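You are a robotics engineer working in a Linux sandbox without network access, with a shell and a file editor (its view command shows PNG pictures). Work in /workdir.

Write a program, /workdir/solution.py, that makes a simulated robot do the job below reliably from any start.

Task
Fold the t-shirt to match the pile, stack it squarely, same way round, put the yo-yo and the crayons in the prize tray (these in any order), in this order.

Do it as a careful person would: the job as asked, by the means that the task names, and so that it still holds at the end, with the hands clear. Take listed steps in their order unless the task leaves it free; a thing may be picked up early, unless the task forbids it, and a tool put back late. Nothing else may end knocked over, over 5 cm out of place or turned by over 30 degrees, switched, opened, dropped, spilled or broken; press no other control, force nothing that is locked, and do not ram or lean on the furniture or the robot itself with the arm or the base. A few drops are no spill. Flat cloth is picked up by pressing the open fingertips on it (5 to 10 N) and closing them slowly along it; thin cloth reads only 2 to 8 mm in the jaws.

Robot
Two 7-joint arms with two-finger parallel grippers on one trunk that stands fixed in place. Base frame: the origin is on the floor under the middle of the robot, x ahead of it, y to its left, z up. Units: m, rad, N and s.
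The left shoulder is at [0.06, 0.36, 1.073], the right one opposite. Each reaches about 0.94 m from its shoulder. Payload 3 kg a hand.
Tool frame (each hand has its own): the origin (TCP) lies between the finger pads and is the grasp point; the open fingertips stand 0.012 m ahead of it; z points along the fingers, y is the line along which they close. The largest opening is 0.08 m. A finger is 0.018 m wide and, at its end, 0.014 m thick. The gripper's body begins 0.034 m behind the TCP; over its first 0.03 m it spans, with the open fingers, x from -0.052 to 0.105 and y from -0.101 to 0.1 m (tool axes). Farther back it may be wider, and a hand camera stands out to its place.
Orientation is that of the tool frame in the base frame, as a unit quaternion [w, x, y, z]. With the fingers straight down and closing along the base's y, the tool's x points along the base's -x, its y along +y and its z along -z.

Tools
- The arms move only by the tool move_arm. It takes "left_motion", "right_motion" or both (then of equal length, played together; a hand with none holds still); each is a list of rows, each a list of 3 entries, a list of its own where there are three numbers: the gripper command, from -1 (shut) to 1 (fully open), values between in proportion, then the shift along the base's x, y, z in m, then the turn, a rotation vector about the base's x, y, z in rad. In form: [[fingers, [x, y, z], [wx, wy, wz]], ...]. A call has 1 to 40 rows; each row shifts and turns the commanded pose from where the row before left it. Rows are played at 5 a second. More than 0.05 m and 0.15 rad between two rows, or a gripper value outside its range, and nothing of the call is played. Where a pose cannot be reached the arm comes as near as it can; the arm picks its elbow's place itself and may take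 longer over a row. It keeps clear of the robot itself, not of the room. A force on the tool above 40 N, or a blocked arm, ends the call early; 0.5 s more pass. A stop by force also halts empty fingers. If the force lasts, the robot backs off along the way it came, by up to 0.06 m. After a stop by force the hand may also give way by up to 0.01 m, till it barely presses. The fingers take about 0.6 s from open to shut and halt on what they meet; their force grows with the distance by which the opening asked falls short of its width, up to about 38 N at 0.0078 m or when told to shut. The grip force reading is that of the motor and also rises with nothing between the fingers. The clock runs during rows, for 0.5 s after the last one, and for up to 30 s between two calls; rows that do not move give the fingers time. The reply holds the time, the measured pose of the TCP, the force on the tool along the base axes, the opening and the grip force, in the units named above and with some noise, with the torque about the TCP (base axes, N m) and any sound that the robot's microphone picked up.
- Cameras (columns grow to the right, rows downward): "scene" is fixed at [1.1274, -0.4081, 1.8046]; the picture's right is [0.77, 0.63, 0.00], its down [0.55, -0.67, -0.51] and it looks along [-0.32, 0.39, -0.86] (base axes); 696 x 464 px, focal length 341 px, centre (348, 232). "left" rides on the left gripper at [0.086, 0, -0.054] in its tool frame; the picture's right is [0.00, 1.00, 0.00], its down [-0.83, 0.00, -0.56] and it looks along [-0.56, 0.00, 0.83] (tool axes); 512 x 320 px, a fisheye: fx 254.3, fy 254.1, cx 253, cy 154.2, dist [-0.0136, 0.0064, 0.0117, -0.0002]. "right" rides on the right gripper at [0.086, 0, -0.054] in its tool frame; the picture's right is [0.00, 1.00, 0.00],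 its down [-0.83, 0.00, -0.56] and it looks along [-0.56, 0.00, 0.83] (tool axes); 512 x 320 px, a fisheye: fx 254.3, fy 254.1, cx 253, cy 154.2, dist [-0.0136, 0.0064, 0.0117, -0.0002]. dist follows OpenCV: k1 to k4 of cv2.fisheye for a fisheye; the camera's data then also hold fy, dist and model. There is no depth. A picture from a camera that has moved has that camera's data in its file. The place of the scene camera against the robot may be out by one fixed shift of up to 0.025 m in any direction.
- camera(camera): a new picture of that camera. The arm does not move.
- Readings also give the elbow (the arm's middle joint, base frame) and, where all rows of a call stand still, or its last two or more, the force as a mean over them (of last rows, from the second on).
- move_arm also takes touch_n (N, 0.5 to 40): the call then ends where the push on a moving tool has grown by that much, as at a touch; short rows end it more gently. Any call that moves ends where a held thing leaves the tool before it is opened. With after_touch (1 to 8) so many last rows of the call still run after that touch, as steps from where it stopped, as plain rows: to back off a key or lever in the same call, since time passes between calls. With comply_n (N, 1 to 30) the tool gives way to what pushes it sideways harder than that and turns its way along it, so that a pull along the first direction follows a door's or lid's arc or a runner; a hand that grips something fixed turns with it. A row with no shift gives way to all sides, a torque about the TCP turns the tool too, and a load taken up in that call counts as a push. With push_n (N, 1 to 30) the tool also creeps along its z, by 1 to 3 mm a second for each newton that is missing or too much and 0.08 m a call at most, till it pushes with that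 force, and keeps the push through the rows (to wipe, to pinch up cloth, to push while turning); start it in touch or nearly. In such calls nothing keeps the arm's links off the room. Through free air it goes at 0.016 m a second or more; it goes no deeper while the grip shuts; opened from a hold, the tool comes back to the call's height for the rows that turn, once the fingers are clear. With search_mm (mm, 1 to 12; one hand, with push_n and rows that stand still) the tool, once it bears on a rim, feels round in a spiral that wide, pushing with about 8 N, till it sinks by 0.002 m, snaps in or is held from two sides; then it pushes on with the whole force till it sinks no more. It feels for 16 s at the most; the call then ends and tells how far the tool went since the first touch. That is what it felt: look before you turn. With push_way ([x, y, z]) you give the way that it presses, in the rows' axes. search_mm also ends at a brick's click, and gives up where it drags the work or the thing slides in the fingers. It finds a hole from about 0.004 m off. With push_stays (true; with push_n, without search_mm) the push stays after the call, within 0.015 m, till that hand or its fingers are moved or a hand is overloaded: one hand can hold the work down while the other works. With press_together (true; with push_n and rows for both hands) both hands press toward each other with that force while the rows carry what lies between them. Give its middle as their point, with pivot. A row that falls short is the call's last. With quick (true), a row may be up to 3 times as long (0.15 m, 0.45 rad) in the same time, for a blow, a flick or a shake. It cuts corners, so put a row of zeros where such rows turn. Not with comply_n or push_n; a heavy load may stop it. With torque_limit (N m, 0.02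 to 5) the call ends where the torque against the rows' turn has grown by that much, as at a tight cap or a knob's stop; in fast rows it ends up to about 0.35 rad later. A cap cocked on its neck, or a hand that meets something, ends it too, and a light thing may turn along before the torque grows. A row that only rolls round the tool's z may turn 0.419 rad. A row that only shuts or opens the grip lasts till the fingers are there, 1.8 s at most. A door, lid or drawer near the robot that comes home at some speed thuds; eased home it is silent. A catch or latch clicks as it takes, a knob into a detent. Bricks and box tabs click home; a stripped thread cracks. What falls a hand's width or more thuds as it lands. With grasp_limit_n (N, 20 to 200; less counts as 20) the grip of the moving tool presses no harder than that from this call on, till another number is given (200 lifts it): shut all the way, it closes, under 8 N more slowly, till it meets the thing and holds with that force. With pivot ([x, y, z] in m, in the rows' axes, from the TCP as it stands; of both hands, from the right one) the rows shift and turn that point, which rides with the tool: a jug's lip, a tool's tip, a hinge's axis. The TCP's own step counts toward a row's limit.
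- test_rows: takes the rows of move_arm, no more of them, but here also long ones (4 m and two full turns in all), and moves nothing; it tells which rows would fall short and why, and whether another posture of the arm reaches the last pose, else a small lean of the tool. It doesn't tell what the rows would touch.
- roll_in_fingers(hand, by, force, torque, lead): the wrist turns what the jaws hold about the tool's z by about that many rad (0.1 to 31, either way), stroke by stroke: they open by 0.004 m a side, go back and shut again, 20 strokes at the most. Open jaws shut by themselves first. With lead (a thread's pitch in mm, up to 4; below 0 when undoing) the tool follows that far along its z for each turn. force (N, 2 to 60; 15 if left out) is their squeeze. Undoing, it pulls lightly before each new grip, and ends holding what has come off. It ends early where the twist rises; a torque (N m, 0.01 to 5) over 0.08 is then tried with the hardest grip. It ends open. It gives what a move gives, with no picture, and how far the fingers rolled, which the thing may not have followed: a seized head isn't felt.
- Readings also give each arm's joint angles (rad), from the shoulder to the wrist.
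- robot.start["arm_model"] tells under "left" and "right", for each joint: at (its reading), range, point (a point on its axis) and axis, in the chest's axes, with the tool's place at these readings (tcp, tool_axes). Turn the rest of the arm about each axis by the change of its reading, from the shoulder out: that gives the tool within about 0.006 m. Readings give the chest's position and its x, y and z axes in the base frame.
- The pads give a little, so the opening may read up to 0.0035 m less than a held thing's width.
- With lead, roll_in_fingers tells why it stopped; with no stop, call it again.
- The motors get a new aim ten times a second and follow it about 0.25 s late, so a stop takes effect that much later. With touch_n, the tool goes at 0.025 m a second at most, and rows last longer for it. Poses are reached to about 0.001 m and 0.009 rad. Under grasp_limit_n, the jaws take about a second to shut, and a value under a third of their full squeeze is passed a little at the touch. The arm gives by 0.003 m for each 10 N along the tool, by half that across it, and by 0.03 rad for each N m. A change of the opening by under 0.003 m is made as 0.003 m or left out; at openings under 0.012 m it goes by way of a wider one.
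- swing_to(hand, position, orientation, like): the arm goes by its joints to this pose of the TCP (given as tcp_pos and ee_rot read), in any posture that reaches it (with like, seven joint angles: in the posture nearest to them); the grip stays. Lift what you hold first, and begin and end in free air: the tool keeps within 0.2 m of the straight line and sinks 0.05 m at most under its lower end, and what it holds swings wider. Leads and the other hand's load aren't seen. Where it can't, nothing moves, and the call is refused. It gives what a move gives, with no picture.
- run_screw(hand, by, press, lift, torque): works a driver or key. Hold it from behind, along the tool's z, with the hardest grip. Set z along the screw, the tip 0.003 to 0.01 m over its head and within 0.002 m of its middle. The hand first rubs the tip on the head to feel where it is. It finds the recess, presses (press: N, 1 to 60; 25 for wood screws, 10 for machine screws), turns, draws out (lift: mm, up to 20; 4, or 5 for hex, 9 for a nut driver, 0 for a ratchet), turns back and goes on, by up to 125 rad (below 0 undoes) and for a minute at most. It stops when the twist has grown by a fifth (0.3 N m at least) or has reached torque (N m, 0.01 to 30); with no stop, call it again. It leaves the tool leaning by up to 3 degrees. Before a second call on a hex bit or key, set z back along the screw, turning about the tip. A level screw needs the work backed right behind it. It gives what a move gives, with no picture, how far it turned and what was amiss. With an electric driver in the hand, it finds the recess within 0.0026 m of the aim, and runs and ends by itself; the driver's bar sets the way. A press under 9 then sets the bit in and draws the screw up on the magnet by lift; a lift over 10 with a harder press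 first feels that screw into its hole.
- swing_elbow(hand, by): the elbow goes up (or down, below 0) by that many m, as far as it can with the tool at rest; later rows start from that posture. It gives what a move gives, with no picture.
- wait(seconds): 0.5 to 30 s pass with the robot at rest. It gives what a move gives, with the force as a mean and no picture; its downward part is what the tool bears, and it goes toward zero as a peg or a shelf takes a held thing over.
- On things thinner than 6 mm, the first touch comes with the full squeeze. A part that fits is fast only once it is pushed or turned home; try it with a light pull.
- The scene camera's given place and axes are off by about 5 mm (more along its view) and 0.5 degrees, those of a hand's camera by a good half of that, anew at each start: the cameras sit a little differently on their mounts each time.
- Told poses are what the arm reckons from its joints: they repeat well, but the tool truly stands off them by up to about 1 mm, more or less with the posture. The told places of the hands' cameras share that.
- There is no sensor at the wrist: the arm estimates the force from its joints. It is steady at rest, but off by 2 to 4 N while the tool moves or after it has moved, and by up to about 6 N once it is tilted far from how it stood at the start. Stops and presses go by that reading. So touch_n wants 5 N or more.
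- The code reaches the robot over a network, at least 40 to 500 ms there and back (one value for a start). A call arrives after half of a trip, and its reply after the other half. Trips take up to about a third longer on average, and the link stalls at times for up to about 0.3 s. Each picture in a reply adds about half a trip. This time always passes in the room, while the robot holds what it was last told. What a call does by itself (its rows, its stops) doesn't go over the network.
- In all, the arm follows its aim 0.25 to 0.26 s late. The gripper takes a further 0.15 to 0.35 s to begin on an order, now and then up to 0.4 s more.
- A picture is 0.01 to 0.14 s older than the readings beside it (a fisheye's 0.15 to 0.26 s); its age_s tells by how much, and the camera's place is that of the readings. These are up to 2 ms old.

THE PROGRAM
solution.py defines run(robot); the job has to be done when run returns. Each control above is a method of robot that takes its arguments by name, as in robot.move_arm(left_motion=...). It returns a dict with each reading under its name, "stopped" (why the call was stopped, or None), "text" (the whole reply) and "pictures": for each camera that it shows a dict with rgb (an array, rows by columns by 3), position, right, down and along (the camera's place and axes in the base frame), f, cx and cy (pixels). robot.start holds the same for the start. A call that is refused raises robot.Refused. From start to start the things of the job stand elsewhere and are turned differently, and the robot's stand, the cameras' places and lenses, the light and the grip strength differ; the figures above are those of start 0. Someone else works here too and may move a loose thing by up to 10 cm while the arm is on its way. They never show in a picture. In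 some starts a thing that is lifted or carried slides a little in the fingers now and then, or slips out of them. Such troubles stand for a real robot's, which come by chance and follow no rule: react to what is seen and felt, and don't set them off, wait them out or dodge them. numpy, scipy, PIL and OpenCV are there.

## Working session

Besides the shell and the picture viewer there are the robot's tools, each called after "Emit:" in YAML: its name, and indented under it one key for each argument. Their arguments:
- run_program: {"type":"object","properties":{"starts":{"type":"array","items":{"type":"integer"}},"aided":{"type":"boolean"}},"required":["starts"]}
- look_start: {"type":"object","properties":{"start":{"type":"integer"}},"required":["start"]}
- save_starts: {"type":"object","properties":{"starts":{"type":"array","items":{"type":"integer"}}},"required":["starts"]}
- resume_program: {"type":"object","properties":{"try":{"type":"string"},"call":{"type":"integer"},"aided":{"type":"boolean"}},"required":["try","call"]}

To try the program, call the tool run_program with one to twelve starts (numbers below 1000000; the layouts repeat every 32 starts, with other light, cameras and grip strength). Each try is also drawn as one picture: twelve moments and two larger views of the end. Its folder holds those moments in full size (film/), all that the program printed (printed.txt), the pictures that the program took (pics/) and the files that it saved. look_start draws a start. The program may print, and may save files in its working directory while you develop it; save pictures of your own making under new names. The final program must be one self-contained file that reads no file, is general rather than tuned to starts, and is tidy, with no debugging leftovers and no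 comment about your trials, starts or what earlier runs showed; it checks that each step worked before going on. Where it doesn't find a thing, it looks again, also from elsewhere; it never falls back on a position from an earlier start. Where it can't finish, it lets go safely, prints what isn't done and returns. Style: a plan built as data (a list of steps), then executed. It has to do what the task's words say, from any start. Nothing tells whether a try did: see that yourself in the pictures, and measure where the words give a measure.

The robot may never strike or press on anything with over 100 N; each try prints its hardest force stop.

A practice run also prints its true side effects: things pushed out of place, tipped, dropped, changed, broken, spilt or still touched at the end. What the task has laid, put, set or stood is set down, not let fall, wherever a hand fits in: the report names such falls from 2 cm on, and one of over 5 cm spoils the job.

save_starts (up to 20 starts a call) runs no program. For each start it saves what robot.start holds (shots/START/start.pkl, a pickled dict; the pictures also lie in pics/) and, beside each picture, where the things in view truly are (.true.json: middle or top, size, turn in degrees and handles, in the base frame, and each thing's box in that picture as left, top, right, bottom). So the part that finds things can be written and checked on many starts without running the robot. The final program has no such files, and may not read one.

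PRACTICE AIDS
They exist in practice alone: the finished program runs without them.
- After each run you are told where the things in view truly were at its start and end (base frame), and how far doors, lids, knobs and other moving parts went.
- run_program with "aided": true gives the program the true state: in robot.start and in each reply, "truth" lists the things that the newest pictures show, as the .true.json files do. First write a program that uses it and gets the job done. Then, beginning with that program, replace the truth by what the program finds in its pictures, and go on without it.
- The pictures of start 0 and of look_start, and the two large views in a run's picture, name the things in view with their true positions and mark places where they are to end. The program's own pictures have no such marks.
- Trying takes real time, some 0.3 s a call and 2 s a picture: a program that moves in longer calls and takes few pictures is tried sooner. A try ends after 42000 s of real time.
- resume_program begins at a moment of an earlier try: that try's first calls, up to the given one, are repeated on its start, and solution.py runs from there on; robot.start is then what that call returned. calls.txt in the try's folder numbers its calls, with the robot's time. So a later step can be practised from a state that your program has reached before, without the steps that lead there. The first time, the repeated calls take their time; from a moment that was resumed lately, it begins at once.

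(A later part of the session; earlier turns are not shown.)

```bash
cd /workdir && wc -l tmp/all.txt && grep -v "All done.$" tmp/all.txt; pgrep -af t_fake
```

```text
6 tmp/all.txt
2 39s sim393 cr17 yr17 diag flat side strip one turned cr21 yr21 toys2 off[0.013 0.005] Trouble: the pile is out of reach|Trouble: the pile is out of reach|Trouble: the pile is out of reach|Trouble: the pile is out of reach|Trouble: the pile is out of reach|Not done: slide the pile back
5 13s sim44  toys0 off[0.126 0.662] Trouble: not found: pile|Trouble: not found: pile|Not done: find the things on the table; feel the height of the table; measure the pile; move the toys out of the way; lay the shirt flat; fold its sides under; see that they are even; slide the pile to where both hands reach it; fold the shirt in half onto the pile; see that it lies neatly; put the crayons in the tray; put the yo-yo in the tray; see that both toys lie in the tray
```

```bash
cd /workdir && wc -l src/* && cat src/a_head.py src/f_fold.py
```

```text
  111 src/a_head.py
  216 src/b_vision.py
  204 src/c_arms.py
  109 src/d_table.py
  241 src/e_work.py
  266 src/f_fold.py
  252 src/g_stack.py
  246 src/h_toys.py
   66 src/i_plan.py
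 1711 total
"""Fold a t-shirt like those on its pile, stack it there, then put the two toys in the prize tray."""
from collections import Counter
from contextlib import suppress
from dataclasses import dataclass
from functools import partial
from itertools import islice, product
import re
from typing import Callable
import os, pickle, sys, time  #dbg

import cv2
import numpy as np
from scipy import ndimage
from scipy.spatial import cKDTree
from scipy.spatial.transform import Rotation
LOG = open('log.txt', 'w') if os.path.basename(os.path.dirname(os.getcwd())) == 'runs' else None  #dbg
DBG = os.environ.get('DBG')  #dbg
def log(*a): print(*a, file=LOG or sys.stdout, flush=True)  #dbg
np.set_printoptions(precision=3, suppress=True, linewidth=200)  #dbg


class Trouble(Exception):
    """A step did not go as it should."""


class OutOfReach(Trouble):
    """The arms cannot carry out a plan. Nothing has moved."""


# ---------------------------------------------------------------- plane geometry

def unit(v):
    return np.asarray(v, float) / (np.linalg.norm(v, axis=-1, keepdims=True) + 1e-12)


def length(v):
    return np.linalg.norm(v, axis=-1)


def bearing(v):
    return np.arctan2(v[..., 1], v[..., 0])


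def way(angle):
    return np.stack([np.cos(angle), np.sin(angle)], -1)


def wrap(angle, period=2 * np.pi):
    return (angle + period / 2) % period - period / 2


def turned(points, angle):
    return np.asarray(points) @ way(np.array([angle, angle + np.pi / 2]))


def at_height(xy, z):
    xy = np.asarray(xy, float)[..., :2]
    return np.concatenate([xy, np.full_like(xy[..., :1], z)], -1)


def along_edges(corners, step):
    """Evenly spaced points round a polygon."""
    pairs = zip(corners, np.roll(corners, -1, 0))
    return np.vstack([np.linspace(p, q, max(1, round(length(q - p) / step)), endpoint=False) for p, q in pairs])


def covering(corners, step=0.05):
    """Points round a polygon and across its inside."""
    rim = along_edges(corners, step)
    return np.vstack([rim, (rim[::2] + rim.mean(0)) / 2, rim.mean(0)])


def edge_directions(outline, reach=2):
    return unit(np.roll(outline, -reach, 0) - np.roll(outline, reach, 0))


@dataclass
class Box:
    """A rectangle on the table; size[0] is measured along its angle."""
    centre: np.ndarray
    size: np.ndarray
    angle: float

    @classmethod
    def around(cls, points, angle=None):
        """The tightest box round the points: at the given angle, else with its long side first."""
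        if angle is None:
            _, size, degrees = cv2.minAreaRect(np.float32(points * 1000))
            angle = np.radians(degrees + 90 * (size[1] > size[0]))
        local = turned(points, -angle)
        return cls(turned((local.min(0) + local.max(0)) / 2, angle), np.ptp(local, axis=0), angle)

    def facing(self, direction):
        """The same box, with its angle that of the side nearest to the direction."""
        quarters = round(float(wrap(direction - self.angle)) / (np.pi / 2))
        return Box(self.centre, np.roll(self.size, quarters), wrap(self.angle + quarters * np.pi / 2))

    def local(self, points):
        return turned(points - self.centre, -self.angle)

    def place(self, points):
        return self.centre + turned(points, self.angle)

    def corners(self, inset=0.0):
        return self.place(np.array([[1, 1], [-1, 1], [-1, -1], [1, -1]]) * (self.size / 2 - inset))

    def outside(self, points):
        """How far each point lies beyond the box's edges (below 0 inside)."""
        return (np.abs(self.local(points)) - self.size / 2).max(-1)


# ---------------------------------------------------------------- spreading and folding the shirt

INSET, TAPER, STRIP_LENGTH = 0.018, 0.006, 0.475
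# Folding a side under, per waypoint: how far inward and how high the hands go, and their share of the way to the fold line.
SLEEVE_TUCK = np.array([[0, 0, 0], [0.015, 0.06, 0.3], [0.08, 0.145, 0.7], [0.19, 0.178, 1],
                        [0.125, 0.138, 1], [0.095, 0.072, 1], [-0.016, 0.022, 1]])
SIDE_TUCK = np.array([[0, 0, 0], [0.015, 0.06, 0.4], [0.06, 0.11, 0.8], [0.13, 0.115, 1], [-0.016, 0.022, 1]])


def shoulder_point(y):
    """The pattern's place just inside the shoulder seam at that distance from the middle line."""
    return np.array([np.interp(abs(y), *np.array([NECK_SIDE, SHOULDER_END]).T[::-1]) - INSET, y])


class Folder(Worker):
    def table_axis(self):
        return self.table.extent.angle + np.pi / 2

    def plan_drawing_out(self, shirt, corner):
        hand = 'right' if reach_to_spare('right', corner.grip) > min(0.02, reach_to_spare('left', corner.grip)) else 'left'
        hanging = DIAGONAL - 0.01
        cloth = covering(np.array([[0.03, 0], [-0.3, 0.1], [-hanging, 0.08], [-hanging, -0.08], [-0.3, -0.1]]))
        holds = [(hand, [0, 0], LEANING_REACH), (hand, [-hanging - 0.035, 0], UPRIGHT_REACH), ('right', [0, 0], LEANING_REACH),
                 ('left', [0.08 - hanging, 0.08], UPRIGHT_REACH), ('left', [0.08 - hanging, -0.08], UPRIGHT_REACH)]
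        _, goal, heading = self.table.best_site(cloth, holds, angles_about(self.table_axis() + np.pi, 0.6), shirt.middle)
        log('draw_out', hand, corner.grip, _, goal, heading)  #dbg
        twist = wrap(heading - bearing(corner.pointing)) + np.pi / 2
        route, = lay_routes([corner.grip], [goal], [descent(hanging, hanging)], way(heading), wrap(twist))
        return self.plan_paths([{hand: Grip(turned(corner.pointing, np.pi / 2), route[:-1])}]), goal, way(heading)

    def draw_out(self, shirt):
        """Lifts the heap by a corner and lays it out long, to the right. The hand keeps hold; returns it and its way."""
        def promise(corner):
            """The shirt's own corners stick out far and are about square; those on the near side are seen best."""
            spare = min(0, max(reach_to_spare(hand, corner.grip) for hand in SIDE), self.table.room(corner.grip) + 0.02)
            offset = corner.place - shirt.middle
            known = self.first_corner is not None and length(corner.place - self.first_corner) < 0.06
            return length(offset) - 0.1 * offset[0] - 0.15 * abs(corner.sharpness - 0.7) + 10 * spare + 0.1 * known
        for corner in sorted(shirt.corners, key=promise, reverse=True):
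            with suppress(OutOfReach):
                paths, goal, direction = self.plan_drawing_out(shirt, corner)
                self.pinch(paths, 0.045)
                self.lift_and_lay(paths)
                self.first_corner, self.table.things['shirt'].centre = goal, goal - direction * DIAGONAL / 2
                return *paths, direction
        raise Trouble('no corner of the shirt is within reach')

    def plan_spread(self, places, closings, near, sleeve_hand, trail):
        """Plans to lay the shirt out between a sleeve's tip and the opposite corner of the hem.

        It trails away from the robot (1) or toward it (-1). The hand at the sleeve has to reach the trailing shoulder afterwards."""
        span, hanging = places['left'] - places['right'], 0.37
        ends = {hand: np.array([0, side * (length(span) - 0.01) / 2]) for hand, side in SIDE.items()}
        cloth = covering(np.array([[-0.02, 0.28], [-0.02, -0.28], [0.35, -0.1], [0.33, 0.03], [0.2, 0.22]]) * [trail, SIDE[sleeve_hand]])
        holds = [(hand, end + [trail * back, 0], reach) for hand, end in ends.items()
                 for back, reach in ((0, LEANING_REACH), (hanging + 0.035, RAISED_REACH))]
        holds.append((sleeve_hand, [trail * 0.27, 0], UPRIGHT_REACH))
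        _, origin, angle = self.table.best_site(cloth, holds, angles_about(self.table_axis() - np.pi / 2, 0.6), near)
        log('spread', length(span), _, origin, angle)  #dbg
        routes = lay_routes([places[hand] for hand in SIDE], origin + turned(list(ends.values()), angle), [descent(hanging, hanging)] * 2, -trail * way(angle))
        return {hand: Grip(closings[hand], route) for hand, route in zip(SIDE, routes)}

    def open_out(self, shirt):
        """Takes a corner and then the one that hangs lowest from it, and lays the shirt out between the two.

        The first corner belongs in the right hand. If that cannot reach it, the left one brings it over.
        Should the two not be the ends of a diagonal, the next try begins with the second."""
        hand, direction = self.draw_out(shirt)
        held = self.arms.pose(hand)[:2]
        if hand == 'left':
            self.let_go([hand], 0.02 * direction)
            shirt = self.see_shirt()
            held = max(shirt.corners, key=lambda c: c.place @ direction).grip
        elif not (shirt := self.shirt_in(self.look(held - 0.42 * direction, 0.45, 'left'))):
            raise Trouble('the shirt is not in sight')
        corner = max(shirt.corners, key=lambda c: length(c.place - held) + 0.15 * c.sharpness)
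        if length(corner.grip - held) < 0.75 * DIAGONAL:
            if hand == 'right':
                self.let_go([hand])
            self.first_corner = corner.place
            return
        closings = {'right': turned(direction, np.pi / 2), 'left': turned(corner.pointing, np.pi / 2)}
        self.lay(self.plan_spread({'right': held, 'left': corner.grip}, closings, shirt.middle, 'right', -1))
        self.first_corner = self.arms.pose('left')[:2]

    def lay_site(self, hands, points, near, ignore=()):
        """Where to lay the shirt that the hands hold by two points of one side, the first at the shoulder.

        They have to reach its other side as well, and both have to reach its waist."""
        side, half = np.sign(points[0][1]), self.half_width
        cloth = covering(PATTERN[::9])
        cloth[:, 1] = side * np.minimum(side * cloth[:, 1], np.interp(cloth[:, 0], (HEM[0], 0), (HEM[1] + 0.01, half + 0.025)))
        holds = []
        for hand, point, waist_reach in zip(hands, points, (NEAR_HAND_REACH, FAR_HAND_REACH)):
            holds += [(hand, point, UPRIGHT_REACH), (hand, [point[0], -side * half], LEANING_REACH),
                      (hand, [point[0], -side * (SLEEVE[1] + 0.035)], RAISED_REACH), (hand, [WAIST, SIDE[hand] * 0.08], waist_reach)]
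        angles = angles_about(self.table_axis() + np.pi * (hands[0] == 'right'), 0.9)

        def in_the_way(necks, angle):
            """The cost of how far the folded strip would have to be dragged along, or the pile's berth be moved aside."""
            x, y = np.moveaxis(turned(along_edges(self.berth.corners(), 0.04) - necks[:, None], -angle) - [WAIST, 0], -1, 0)
            along, aside = STRIP_LENGTH / 2 + 0.04 - x * np.sign(x.mean(1))[:, None], half + 0.04 - y * np.sign(y.mean(1))[:, None]
            along, aside = (np.max(need * (other > 0.02), 1, initial=0) for need, other in ((along, aside), (aside, along)))
            return np.minimum(0.5 * along + 10 * np.maximum(along - 0.17, 0), 0.5 * aside + 60 * aside ** 2)

        def drawback(necks, angle):
            overhang = np.maximum(0.02 - sample(self.table.from_edge, necks[:, None] + turned(cloth, angle)).min(1), 0)
            return 5 * overhang + (in_the_way(necks, angle) if self.berth else 0)
        return self.table.best_site(cloth, holds, angles, near, ignore, drawback)

    def lay(self, grips):
        """Lays the shirt out with both hands. Waypoints in the air that lie too far off are drawn in."""
        for row in range(1, len(LIFT) + len(LAY) - 2):
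            for hand in 2 * list(SIDE):
                outward = grips[hand].route[row, :2] - SHOULDER[hand][:2]
                for grip in grips.values():
                    grip.route[row, :2] -= unit(outward) * max(0, length(outward) - RAISED_REACH[1])
        paths = self.plan_paths([grips])
        middle_line = np.mean([grip.route[len(LIFT):, :2] for grip in grips.values()], 0)
        self.pinch(paths)
        self.lift_and_lay(paths, taut=True)
        self.let_go(paths, 0.02 * unit(middle_line[-1] - middle_line[0]))
        self.table.things['shirt'].centre = middle_line.mean(0)

    def plan_flat(self, shirt, side, least_flatness=0.5):
        """Plans to take a shoulder and the hem's corner below it and lay the shirt flat, face up."""
        points = np.array([shoulder_point(side * (self.half_width + 0.01)), (HEM + [0.015, -0.015]) * [1, side]])
        cloth = GRID[shirt.blob]
        away = length(cloth - shirt.place((HEM + [-0.03, 0.03]) * [1, side]))
        if away.min() > 0.14 or shirt.flatness(points[0], 0.045) < least_flatness:
            return None
        places = np.array([shirt.inside(shirt.spot(points[0])), cloth[away < away.min() + 0.032].mean(0)])
        doubt = away.min() - 0.1 * shirt.flatness(SLEEVE * [1, side], 0.1)
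        if not shirt.face_up:
            points, side = points * [1, -1], -side
        points[1] = points[0] + unit(points[1] - points[0]) * length(places[1] - places[0])
        above_middle = np.abs(points[:, 1]) - PINCH_GAP / 2
        descents = [descent(above + SLEEVE[1], above + edge[1]) for above, edge in zip(above_middle, (SLEEVE, HEM))]
        plans = []
        for hands in (('left', 'right'), ('right', 'left')):
            awkward = sum(10 * max(0, -reach_to_spare(hand, place)) for hand, place in zip(hands, places))
            awkward += 10 * max(0, SIDE[hands[0]] * (places[1] - places[0])[1] - 0.05)
            if awkward < 0.5:
                misfit, neck, angle = self.lay_site(hands, points, shirt.middle)
                direction = turned([0, side], angle)
                routes = lay_routes(places, neck + turned(points, angle) - direction * PINCH_GAP / 2, descents, direction)
                grips = {hand: Grip(way(shirt.angle + np.pi / 2), route) for hand, route in zip(hands, routes)}
                plans.append((misfit + awkward + doubt, grips))
                log('plan_lay', hands, misfit, neck, wrap(angle), direction)  #dbg
        return min(plans, key=lambda plan: plan[0], default=None)

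    def plan_diagonal(self, shirt, side):
        """Plans to take a sleeve's tip and the opposite corner of the hem, and to lay the shirt with its chest up."""
        corners = [shirt.corner_at(SLEEVE * [1, side], 0.07), shirt.corner_at(HEM * [1, -side], 0.06)]
        if not all(corners):
            return None
        sleeve_hand = 'left' if corners[0].place[1] > corners[1].place[1] else 'right'
        corners = dict(zip((sleeve_hand, OTHER[sleeve_hand]), corners))
        spare = min(reach_to_spare(hand, corner.grip) for hand, corner in corners.items())
        beyond = (shirt.neck - corners['left'].place) @ turned(corners['right'].place - corners['left'].place, np.pi / 2)
        places = {hand: corner.grip for hand, corner in corners.items()}
        closings = {hand: turned(corner.pointing, np.pi / 2) for hand, corner in corners.items()}
        return -spare, self.plan_spread(places, closings, shirt.middle, sleeve_hand, 1 if (beyond > 0) == shirt.face_up else -1)

    def fold_line(self, side):
        """The two ends of a side's fold in the pattern. It runs in a little, so that the hem ends up hidden."""
        return np.array([shoulder_point(side * self.half_width), [HEM[0] + INSET, side * (self.half_width - TAPER)]])

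    def lies_flat(self, shirt):
        ends = np.array([self.fold_line(side) for side in (1, -1)])
        spare = max(min(reach_to_spare(hand, shirt.place(ends[:, 0])).min(), reach_to_spare(OTHER[hand], shirt.place(ends[:, 1])).min())
                    for hand in SIDE)
        log('   flat?', shirt.face_up, spare, shirt.flatness(HEM * [1, 0], 0.11), shirt.flatness(0 * HEM, 0.1), [shirt.flatness(SLEEVE * [1, side], 0.1) for side in (1, -1)])  #dbg
        return (shirt.recognised and shirt.print_shows() and spare > 0 and shirt.flatness(HEM * [1, 0], 0.11) > 0.75
                and shirt.flatness(np.zeros(2), 0.1) > 0.7)

    def lay_by(self, planner, shirt):
        """Lays the shirt out anew, from the side that suits best. Returns whether there was one."""
        plans = [plan for side in (1, -1) if (plan := planner(shirt, side)) and plan[0] < 0.8]
        for _, grips in sorted(plans, key=lambda plan: plan[0]):
            with suppress(OutOfReach):
                log('DO', getattr(planner, '__name__', 'plan_flat (again)'))  #dbg
                self.lay(grips)
                return True
        return False

    def lay_flat(self):
        half_done, self.shirt, turn_over = self.shirt, None, False
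        if half_done:
            self.lay_by(partial(self.plan_flat, least_flatness=0), half_done)
        for _ in range(4):
            shirt = self.see_shirt()
            if self.lies_flat(shirt):
                self.shirt = shirt
                return
            turn_over = shirt.recognised and not (shirt.face_up or turn_over)
            planners = (self.plan_diagonal, self.plan_flat) if turn_over else (self.plan_flat, self.plan_diagonal)
            if not (shirt.recognised and any(self.lay_by(planner, shirt) for planner in planners)):
                self.open_out(shirt)
        raise Trouble('the shirt does not lie flat')

    def fold_under(self, shirt, side, narrower=0.0):
        """Lifts one side by its fold line till the rest of it hangs, and lays it back so that this trails underneath."""
        line, outward = self.fold_line(side), turned([0, side], shirt.angle)
        line[:, 1] -= side * narrower
        outline = turned(shirt.outline - shirt.neck, -shirt.angle)
        hem = outline[outline[:, 0] < HEM[0] + 0.04]
        gathered = np.clip(HEM[1] - (side * hem[:, 1]).max(), 0, 0.03)
        at_hem = hem[length(hem - [HEM[0] - 0.02, line[1, 1] - side * gathered / 2]).argmin()] + [INSET, 0]
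        places = [shirt.inside(shirt.spot(line[0])), shirt.inside(shirt.place(at_hem))]
        line[:, 0] = turned(places - shirt.neck, -shirt.angle)[:, 0]
        sleeve_out = (side * outline[:, 1]).max() > HEM[1] + 0.025
        back, up, share = (SLEEVE_TUCK if sleeve_out else SIDE_TUCK).T
        grips = []
        for place, goal, end in zip(places, shirt.place(line) - 0.012 * outward, (1, -1)):
            taut = 0.01 * end * np.minimum(up / 0.07, 1) * share
            track = place + np.outer(share, goal - place) - np.outer(back, outward) + np.outer(taut, way(shirt.angle))
            grips.append(Grip(outward, np.c_[track, np.maximum(up, PINCH_HEIGHT), 0 * up]))
        log('fold_under', side, sleeve_out, gathered, turned(places - shirt.neck, -shirt.angle).ravel())  #dbg
        paths = self.plan_paths([dict(zip(SIDE, grips)), dict(zip(SIDE, grips[::-1]))])
        self.pinch(paths)
        top = up.argmax() + 1
        for part in (slice(1, top), slice(top, None)):
            self.arms.move({hand: path[part] for hand, path in paths.items()}, speed=0.16, ease=3)
            self.check_held(paths)
            part.start == 1 and snap(self)  #dbg
        self.let_go(paths, 0.02 * outward)

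    def see_strip(self):
        """Looks at the shirt with its sides folded in. Returns its outline in the axes of its box."""
        shirt = self.shirt = self.see_shirt(height=0.45)
        box = Box.around(shirt.outline).facing(self.heading)
        x, y = box.local(shirt.outline).T
        sides = [(np.abs(x + 0.01) < 0.3 * box.size[0]) & (y * side > 0) for side in (1, -1)]
        self.strip = Box.around(shirt.outline, box.angle + np.mean([np.polyfit(x[edge], y[edge], 1)[0] for edge in sides]))
        aside = self.strip.local(shirt.letters.mean(0))[1] if shirt.face_up else 0
        shirt.adopt(self.strip.place([self.strip.size[0] / 2 - 2 * NECK_SIDE[0], aside]), self.strip.angle)
        return self.strip.local(shirt.outline)

    def fold_sides(self):
        """Folds under the side whose sleeve lies spread out, then the other one unless it lies folded already."""
        shirt, self.shirt = self.shirt, None
        first = max((1, -1), key=lambda side: shirt.flatness(SLEEVE * [1, side], 0.1))
        self.heading = shirt.angle
        self.fold_under(shirt, first)
        shirt = self.see_shirt((shirt.neck, shirt.angle), 0.55)
        if Box.around(shirt.outline).size[1] < 2 * self.half_width + 0.02:
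            return
        if not shirt.recognised:
            raise Trouble('the shirt has lost its shape')
        x, y = turned(shirt.outline - shirt.neck, -shirt.angle).T
        excess = np.max(first * y[np.abs(x - WAIST) < 0.02], initial=0) - self.half_width + TAPER / 2
        log('   excess', excess)  #dbg
        self.fold_under(shirt, -first, np.clip(excess / 2, -0.008, 0.008))

    def check_strip(self):
        """A strip that is uneven, but still lies straight and face up, is kept in mind to be laid out again."""
        x, y = self.see_strip().T
        edges = np.abs(y[np.abs(x + 0.02) < 0.18])
        log('   strip', self.strip, 'widths', [np.ptp(np.r_[0, y[np.abs(x - k) < 0.01]]).round(3) for k in (-0.2, -0.1, 0, 0.1, 0.18)], 'print', self.strip.local(self.shirt.neck), edges.min().round(3), edges.max().round(3))  #dbg
        if not self.shirt.face_up or self.strip.size[0] < STRIP_LENGTH - 0.06 or self.strip.size[1] > 2 * HEM[1]:
            self.shirt = None
            raise Trouble('the shirt has lost its shape')
        if (abs(self.strip.local(self.shirt.neck)[1]) > 0.018 or self.strip.size[0] < STRIP_LENGTH - 0.017
                or np.abs(edges - self.half_width).max() > 0.024):
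            raise Trouble('the sides are not folded evenly')
```

```bash
cd /workdir && cat src/g_stack.py src/i_plan.py
```

```text
# ---------------------------------------------------------------- the pile

# The waist is pinched well inside its edges and through every layer, or the hanging flaps would swing open.
WAIST_INSET, WAIST_GAP, ALL_LAYERS = 0.038, 0.06, 0.0051
HALF_HANGING = NECK_SIDE[0] - WAIST - WAIST_GAP / 2 + 0.01
FOLD_HOLD = np.array([-0.09, 0.06])
# While the halves hang, the fingers point toward each other (a share of it per waypoint); it keeps the sides from flaring.
ROLL = np.array([0, 1, 1, 1, 1, 1, 1, 0.8, 0.3, 0, 0])
GYRATION = 0.088
FOLDED_THICKNESS = 0.035
# The pile looks so much smaller than it is, since its edges are rounded, and its sides run together at this angle.
ROUNDING, PILE_TAPER = 0.01, 0.045
BARE_TILTS, COVERED_TILTS = (0, -0.15, -0.3), (0.5, 0.4)


def steered(pile, goal):
    """How near to the goal one push takes the pile when the fingers slip along its side, as tilted ones do."""
    shift, turn = goal.centre - pile.centre, wrap(goal.angle - pile.angle)
    skew = wrap(bearing(shift) - turn / 2 - pile.angle, np.pi / 2)
    heading = way(bearing(shift) - skew * 0.04 / (shift @ shift + 0.04))
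    return Box(pile.centre + shift @ heading * heading, pile.size, goal.angle)


class Stacker(Folder):
    def cloth_on_pile(self, height):
        """The outline and the print of what lies at that height where the pile is."""
        last = self.table.things['pile']
        centre, clear_of_strip = last.centre, self.strip.outside(GRID) > 0 if self.strip else True
        for distance, margin in ((0.42, 0.075), (0.47, 0.045), (0.55, 0.18)):
            picture = self.look(centre, distance)
            view = picture.from_above(self.table.z + height)
            draw(self, picture, None, along_edges(last.corners(), 0.008), height, last.centre, (180, 144))  #dbg
            for blob in things_in(view, 'cloth', (last.outside(GRID) < (margin if self.home else 0.18)) & clear_of_strip)[:1]:
                centre = GRID[blob].mean(0)
                if wholly_seen(hull(blob), view) and (not self.home or 0.75 < blob.sum() * CELL ** 2 / last.size.prod() < 1.3):
                    return outline_of(blob), lettering(blob, view)
        raise Trouble('the pile is not as it should be')

    def see_pile(self):
        """Looks at the pile from above. The angle of its box is the way from the print to the collar."""
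        outline, letters = self.cloth_on_pile(0.75 * self.table.pile_height)
        pile, last = Box.around(outline), self.table.things['pile']
        if self.home and np.abs(pile.facing(last.angle).size - self.home.size).max() > 0.025:
            raise Trouble('the pile has lost its shape')
        if self.home:
            pile = pile.facing(last.angle)
        elif len(letters) * CELL ** 2 > 0.4 * PRINT_AREA:
            pile = pile.facing(pile.angle + np.pi / 2 * pile.local(letters).std(0).argmin())
            pile = pile.facing(pile.angle + np.pi * (pile.local(letters)[:, 0].mean() > 0))
        else:
            raise Trouble('the print on the pile does not show')
        self.table.things['pile'] = pile
        log('pile', self.table.things['pile'])  #dbg
        return self.table.things['pile']

    def measure_pile(self):
        table = self.table
        near_corner = max(table.things['pile'].corners(0.05), key=lambda corner: max(reach_to_spare(hand, corner) for hand in SIDE))
        table.pile_height = self.feel_height(near_corner, table.z + 0.06) - table.z
        self.home = self.see_pile()
        self.half_width = self.home.size[1] / 2 - 0.003
        self.berth = next(self.berths(), None)
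        log('berth', self.berth)  #dbg

    def berths(self, strip=None):
        """Where one push could take the pile for both hands to lay the shirt on it, the best first."""
        pile, found, ignore = self.table.things['pile'], [], ['pile'] if strip else ['pile', *TOYS]
        shifts = 0.02 * np.array(list(product(range(-25, 26), repeat=2)))
        skews, centres = wrap(bearing(shifts) - pile.angle, np.pi / 2), pile.centre + shifts
        for turn in angles_about(0, 0.75):
            outline = centres[:, None] + turned(along_edges(pile.corners(), 0.05) - pile.centre, turn)
            room = self.table.room(outline, ignore)
            fits = (np.minimum(room, strip.outside(outline) - 0.005) if strip else room).min(1) > 0.01
            askew = np.abs(skews - turn / 2) * shifts.any(1)
            fits &= (askew < min(0.3, 0.45 - abs(turn) / 2)) & (abs(turn) <= 3 * length(shifts))
            fits |= ~shifts.any(1) & (turn == 0)
            costs = length(shifts) + 0.1 * abs(turn) + 0.2 * askew + 0.1 * shifts.any(1)
            for hand, side in SIDE.items():
                laid, raised = (centres + turned(FOLD_HOLD * [1, side] + [back, 0], pile.angle + turn) for back in (0, HALF_HANGING + 0.035))
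                spare = np.minimum(reach_to_spare(hand, laid, STACKING_REACH), reach_to_spare(hand, raised, RAISED_REACH))
                costs += 4 * np.maximum(0.04 - spare, 0) + sum(2 * np.maximum(-reach_to_spare(arm, laid, (0.28, 1)), 0) for arm in SIDE)
                fits &= spare > 0
            found += [(costs[i], Box(centres[i], pile.size, pile.angle + turn)) for i in np.flatnonzero(fits)]
        for cost, berth in sorted(found, key=lambda item: item[0])[:150]:
            berth = pile if np.array_equal(berth.centre, pile.centre) else berth
            berth.cost = cost
            pushes = (pile, berth, BARE_TILTS), (berth, steered(berth, self.home), COVERED_TILTS)
            if berth is pile or all(self.plan_push(*push, ignore, slack=0.005) for push in pushes):
                yield berth

    def plan_push(self, pile, goal, tilts, ignore=('pile',), slack=0.018):
        """A hand and its poses for pushing the pile by its lowest shirt.

        A tilt keeps the hand off what lies on top; the pile is then brought sideways by a swerve."""
        shift, turn = goal.centre - pile.centre, wrap(goal.angle - pile.angle)
        face = pile.facing(bearing(shift) - turn / 2)
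        skew = wrap(bearing(shift) - turn / 2 - face.angle)
        swerve, slant = skew * (tilts == COVERED_TILTS), PILE_TAPER * np.sin(face.angle - pile.angle)
        balanced = -face.size[0] / 2 * np.tan(skew - swerve) - GYRATION ** 2 * turn / max(length(shift), 0.01)

        def pose(aside, yaw, tilt, share, off=0.0, up=0.0):
            bend = swerve * share * (1 - share)
            angle = face.angle + share * turn + 6 * bend
            centre = pile.centre + share * shift + bend * (2 * share - 1) * turned(shift, np.pi / 2)
            place = centre + turned([-face.size[0] / 2 - 0.009 - off * (1 + tilt / 2), aside], angle)
            return np.r_[place, self.table.z + 0.002 + fingertip_drop(tilt) + up, yaw + angle - face.angle, tilt * way(angle - slant)]
        stations = [(0, 0.025, 0.08), (0, 0.025), *zip(np.linspace(0, 1, 7)), (1, 0.025), (1, 0.025, 0.08)]
        hands = [(hand, yaw) for hand in sorted(SIDE, key=lambda hand: -SIDE[hand] * pile.centre[1])
                 for yaw in yaws_for(hand, pile.centre + shift / 2, way(face.angle - slant + np.pi / 2))]
        asides = np.clip(balanced + np.array([0, 0.025, -0.025]), -0.045, 0.045)
        for aside, camera_high, tilt, (hand, yaw) in product(asides, (True, False), tilts, hands):
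            if camera_high != ((np.cos(yaw - face.angle) < 0) == (tilt > 0)):
                continue
            path = np.array([pose(aside, yaw, tilt, *station) for station in stations])
            path[[0, -1]] = [shifted(hand, raised, 0) for raised in path[[0, -1]]]
            if not (overstretch(hand, path[:, :3], path[:, 4:]).max() > slack or np.abs(path[:, 3] - middle_yaw(hand, path)).max() > YAW_PLAY
                    or any(self.table.clash(station, WIDE_OPEN, ignore) for station in path)):
                return hand, path
        return None

    def push_pile(self, goal, tilts):
        pile = self.table.things['pile']
        hand, path = self.plan_push(pile, goal, tilts) or (None, None)
        if not hand or self.arms.shortfall({hand: path}) > 0.004:
            raise Trouble('the pile is out of reach')
        log('push', hand, path[2], path[-3])  #dbg
        self.arms.gap[hand] = WIDE_OPEN
        self.arms.travel({**ASIDE, hand: path[0]}, self.table.z + 0.16)
        stuck = self.arms.move({hand: path[1:-2]}, speed=0.025, touch_n=18)
        start, end = path[2], self.arms.pose(hand)
        turn = end[3] - start[3]
        self.table.things['pile'] = Box(end[:2] + turned(pile.centre - start[:2], turn), pile.size, pile.angle + turn)
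        self.arms.move({hand: end + path[-2:] - path[-3]}, speed=0.1)
        if stuck:
            raise Trouble('the pile does not slide')

    def plan_stacking(self, pile, shift=np.zeros(2), most_cost=2.5):
        """Plans to pinch both sides of the strip halfway between collar and hem, and to lay it on the pile."""
        x, y = self.strip.local(self.shirt.outline).T
        hem, collar = np.median(x[(x < 0) & (np.abs(y) < 0.07)]), x.max()
        over_the_edge = max(0, STRIP_LENGTH - (collar - hem)) * -np.sign(self.strip.local(pile.centre)[0])
        waist = (hem + collar + over_the_edge) / 2 + 0.003
        edges = [np.median(y[(np.abs(x - waist) < 0.02) & (y * side > 0)]) - side * WAIST_INSET for side in SIDE.values()]
        hold = np.array([FOLD_HOLD[0], np.ptp(edges) / 2 + 0.005])
        routes = lay_routes(self.strip.place([[waist, edge] for edge in edges]) + shift, pile.place([hold, hold * [1, -1]]),
                            [descent(HALF_HANGING, HALF_HANGING)] * 2, -way(pile.angle),
                            base=self.table.pile_height + 0.006, lift=STRAIGHT_LIFT)
        roll = ROLL * np.interp(self.strip.size[1] - pile.size[1], (-0.007, 0.01), (0.14, 0.24))
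        inward = unit((routes[1] - routes[0])[:, :2]) * roll[:, None]
        grips = {hand: Grip(way(self.strip.angle), route, SIDE[hand] * inward) for hand, route in zip(SIDE, routes)}
        return self.plan_paths([grips], most_cost)

    def choose_berth(self):
        """The best berth that the arms can serve, and how far the strip has to give way to it along its length."""
        strip, options = self.strip, []
        away = -np.sign(strip.local(self.table.things['pile'].centre)[0]) * way(strip.angle)
        for distance in np.arange(0, 0.18, 0.04):
            moved = Box(strip.centre + distance * away, strip.size, strip.angle)
            on_toys = sum(max(0, 0.03 - moved.outside(self.table.things[toy].centre)) for toy in TOYS)
            bother = distance and distance + 0.06 + 3 * on_toys
            options += [(berth.cost + bother, berth, distance * away) for berth in islice(self.berths(moved), 0, 21, 10)]
        for most_cost, (_, berth, shift) in product((1.0, 1.6), sorted(options, key=lambda option: option[0])):
            with suppress(Trouble):
                self.plan_stacking(berth, shift, most_cost)
                log('berth', berth, shift, [round(o[0], 2) for o in options])  #dbg
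                return berth, shift
        raise Trouble('there is no room for the pile where both hands reach')

    def drag_strip(self, shift):
        strip = self.strip
        end = strip.centre + unit(shift) * (strip.size[0] / 2 - 0.035)
        route = [np.r_[end + share * (shift + 0.01 * unit(shift)), up, 0] for share, up in ((0, PINCH_HEIGHT), (0, 0.022), (1, 0.022))]
        paths = self.plan_paths([{hand: Grip(shift, np.array(route))} for hand in SIDE])
        self.pinch(paths)
        self.arms.move({hand: path[1:] for hand, path in paths.items()}, speed=0.06)
        self.let_go(paths, 0.01 * unit(shift))
        self.table.things['shirt'].centre = strip.centre + shift / 2
        self.see_strip()

    def fetch_pile(self):
        berth, shift = self.choose_berth()
        if shift.any():
            self.drag_strip(shift)
        if berth is not self.table.things['pile']:
            self.push_pile(berth, BARE_TILTS)
        self.see_pile()
        self.see_strip()
        self.stacking = self.plan_stacking(self.table.things['pile'])

    def stack(self):
        """Lifts the strip by its waist, so that it folds in half, and lays it on the pile."""
        pile, paths = self.table.things['pile'], self.stacking
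        self.shirt = self.strip = None
        self.pinch(paths, WAIST_GAP, ALL_LAYERS, -0.003)
        self.lift_and_lay(paths, speed=0.18)
        self.let_go(paths, -0.02 * way(pile.angle))
        self.on_pile, self.table.pile_topping = Box(np.zeros(2), pile.size, 0), FOLDED_THICKNESS

    def see_stacked(self):
        """The stacked shirt's outline, its print and the box round its body, in the pile's axes."""
        pile = self.table.things['pile']
        outline, letters = map(pile.local, self.cloth_on_pile(self.table.pile_height + FOLDED_THICKNESS / 2))
        x, y = (outline - outline.mean(0)).T
        sides = [(np.abs(x) < 0.07) & (y * side > 0) for side in (1, -1)]
        return outline, letters, Box.around(outline, np.mean([np.polyfit(x[edge], y[edge], 1)[0] for edge in sides]))

    def check_stack(self):
        pile = self.table.things['pile']
        outline, letters, self.on_pile = self.see_stacked()
        x, y = self.on_pile.local(outline).T
        sticking_out = max(np.max(y * side) - np.median(side * y[(np.abs(x) < 0.08) & (y * side > 0)]) for side in (1, -1))
        off_edges = np.abs(np.abs([outline.min(0), outline.max(0)]) - pile.size / 2).max()
        off_middle = abs(self.on_pile.local(letters.mean(0))[1]) if len(letters) else np.inf
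        log('final', pile.size, outline.min(0), outline.max(0), 'size', self.on_pile.size, 'out/edge/mid/turn', np.array([sticking_out, off_edges, off_middle, self.on_pile.angle]), 'widths', np.array([np.ptp(y[np.abs(x - k) < 0.008]) for k in (-0.08, 0, 0.07)])); snap(self)  #dbg
        if sticking_out > 0.02 or off_edges > 0.027 or off_middle > 0.025 or np.abs(self.on_pile.size - pile.size - ROUNDING).max() > 0.026:
            raise Trouble('the shirt does not lie neatly')

    def unstack(self):
        """Takes the shirt off the pile by its shoulders and lays it out on the table."""
        pile, points = self.table.things['pile'], np.array([shoulder_point(side * 0.085) for side in SIDE.values()])
        _, neck, angle = self.lay_site(('right', 'left'), self.fold_line(-1), pile.centre)
        hanging, self.table.pile_topping = points[0, 0] - HEM[0], 0
        routes = lay_routes(pile.place(self.on_pile.place(points + [self.on_pile.size[0] / 2 - 0.02, 0])), neck + turned(points, angle),
                            [descent(hanging, hanging)] * 2, way(angle))
        for route in routes:
            route[0, 2] += self.table.pile_height + 0.006
        paths = self.plan_paths([{hand: Grip(way(pile.angle), route) for hand, route in zip(SIDE, routes)}])
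        self.pinch(paths)
        self.on_pile, self.heading, self.table.things['shirt'].centre = None, angle, neck + WAIST * way(angle)
        self.lift_and_lay(paths)
        self.let_go(paths, 0.02 * way(angle))
        self.see_strip()

    def find_pile_again(self):
        """Updates the pile's place: by the shirt on it, if that hides it."""
        if not self.on_pile:
            return self.see_pile()
        last, seen = self.table.things['pile'], self.see_stacked()[2]
        angle = last.angle + seen.angle - self.on_pile.angle
        self.table.things['pile'] = Box(last.place(seen.centre) - turned(self.on_pile.centre, angle), last.size, angle)
        log('final', self.table.things['pile'].centre - self.home.centre, angle - self.home.angle, 'size', seen.size); snap(self)  #dbg
        return self.table.things['pile']

    def return_pile(self):
        for allowed in (0.015, 0.03, 0.04):
            if not self.home or length(self.table.things['pile'].centre - self.home.centre) < allowed:
                return
            self.push_pile(steered(self.table.things['pile'], self.home), COVERED_TILTS)
            self.find_pile_again()
        raise Trouble('the pile is not back in its place')


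# ---------------------------------------------------------------- the plan

@dataclass
class Step:
    """After a failure, mend runs and the plan goes on from so many steps back. When the tries are used up, or the
    clock is past the step's patience (s), the job goes on if the step is not vital; otherwise only those that tidy up follow."""
    aim: str
    action: Callable
    tries: int = 3
    back: int = 0
    mend: Callable = None
    vital: bool = True
    tidies: bool = False
    patience: float = np.inf


PLAN = [
    Step('find the things on the table', Job.survey, tries=2),
    Step('feel the height of the table', Job.feel_table),
    Step('measure the pile', Job.measure_pile),
    Step('move the toys out of the way', Job.clear_work_area, tries=5, vital=False),
    Step('lay the shirt flat', Job.lay_flat, tries=4, patience=800),
    Step('fold its sides under', Job.fold_sides, tries=4, back=1, patience=750),
    Step('see that they are even', Job.check_strip, tries=4, back=2, patience=750),
    Step('slide the pile to where both hands reach it', Job.fetch_pile, mend=Job.see_pile),
    Step('fold the shirt in half onto the pile', Job.stack, back=2, patience=800),
    Step('see that it lies neatly', Job.check_stack, back=5, mend=Job.unstack, vital=False, patience=650),
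    Step('slide the pile back', Job.return_pile, tries=5, mend=Job.find_pile_again, vital=False, tidies=True),
    *(Step(f'put the {toy} in the tray', partial(Job.put_in_tray, name=toy), tries=8, vital=False) for toy in TOYS),
    Step('see that both toys lie in the tray', Job.check_tray, tries=2, back=2, vital=False),
    Step('take the hands away', Job.withdraw, tidies=True),
]


def attempt(job, action):
    """Returns whether the action worked. If not, the hands have let go."""
    try:
        action(job)
        return True
    except (Trouble, job.arms.robot.Refused) as trouble:
        print('Trouble:', trouble)
        log('trouble', trouble)  #dbg
        with suppress(Trouble, job.arms.robot.Refused):
            job.back_off()
        return False


def run(robot):
    job, failures, done = Job(robot), Counter(), {}
    index, given_up = 0, False
    while index < len(PLAN):
        step = PLAN[index]
        log('STEP', step.aim)  #dbg
        done[step.aim] = (step.tidies or not given_up) and attempt(job, step.action)
        if not done[step.aim] and (step.tidies or not given_up):
            failures[index] += 1
            if failures[index] % step.tries and job.arms.reading['clock'] < step.patience:
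                if not step.mend or attempt(job, step.mend) or not job.on_pile:
                    index -= step.back
                continue
            given_up = given_up or step.vital
        index += 1
    undone = [aim for aim in done if not done[aim]]
    print('Not done: ' + '; '.join(undone) if undone else 'All done.')
```

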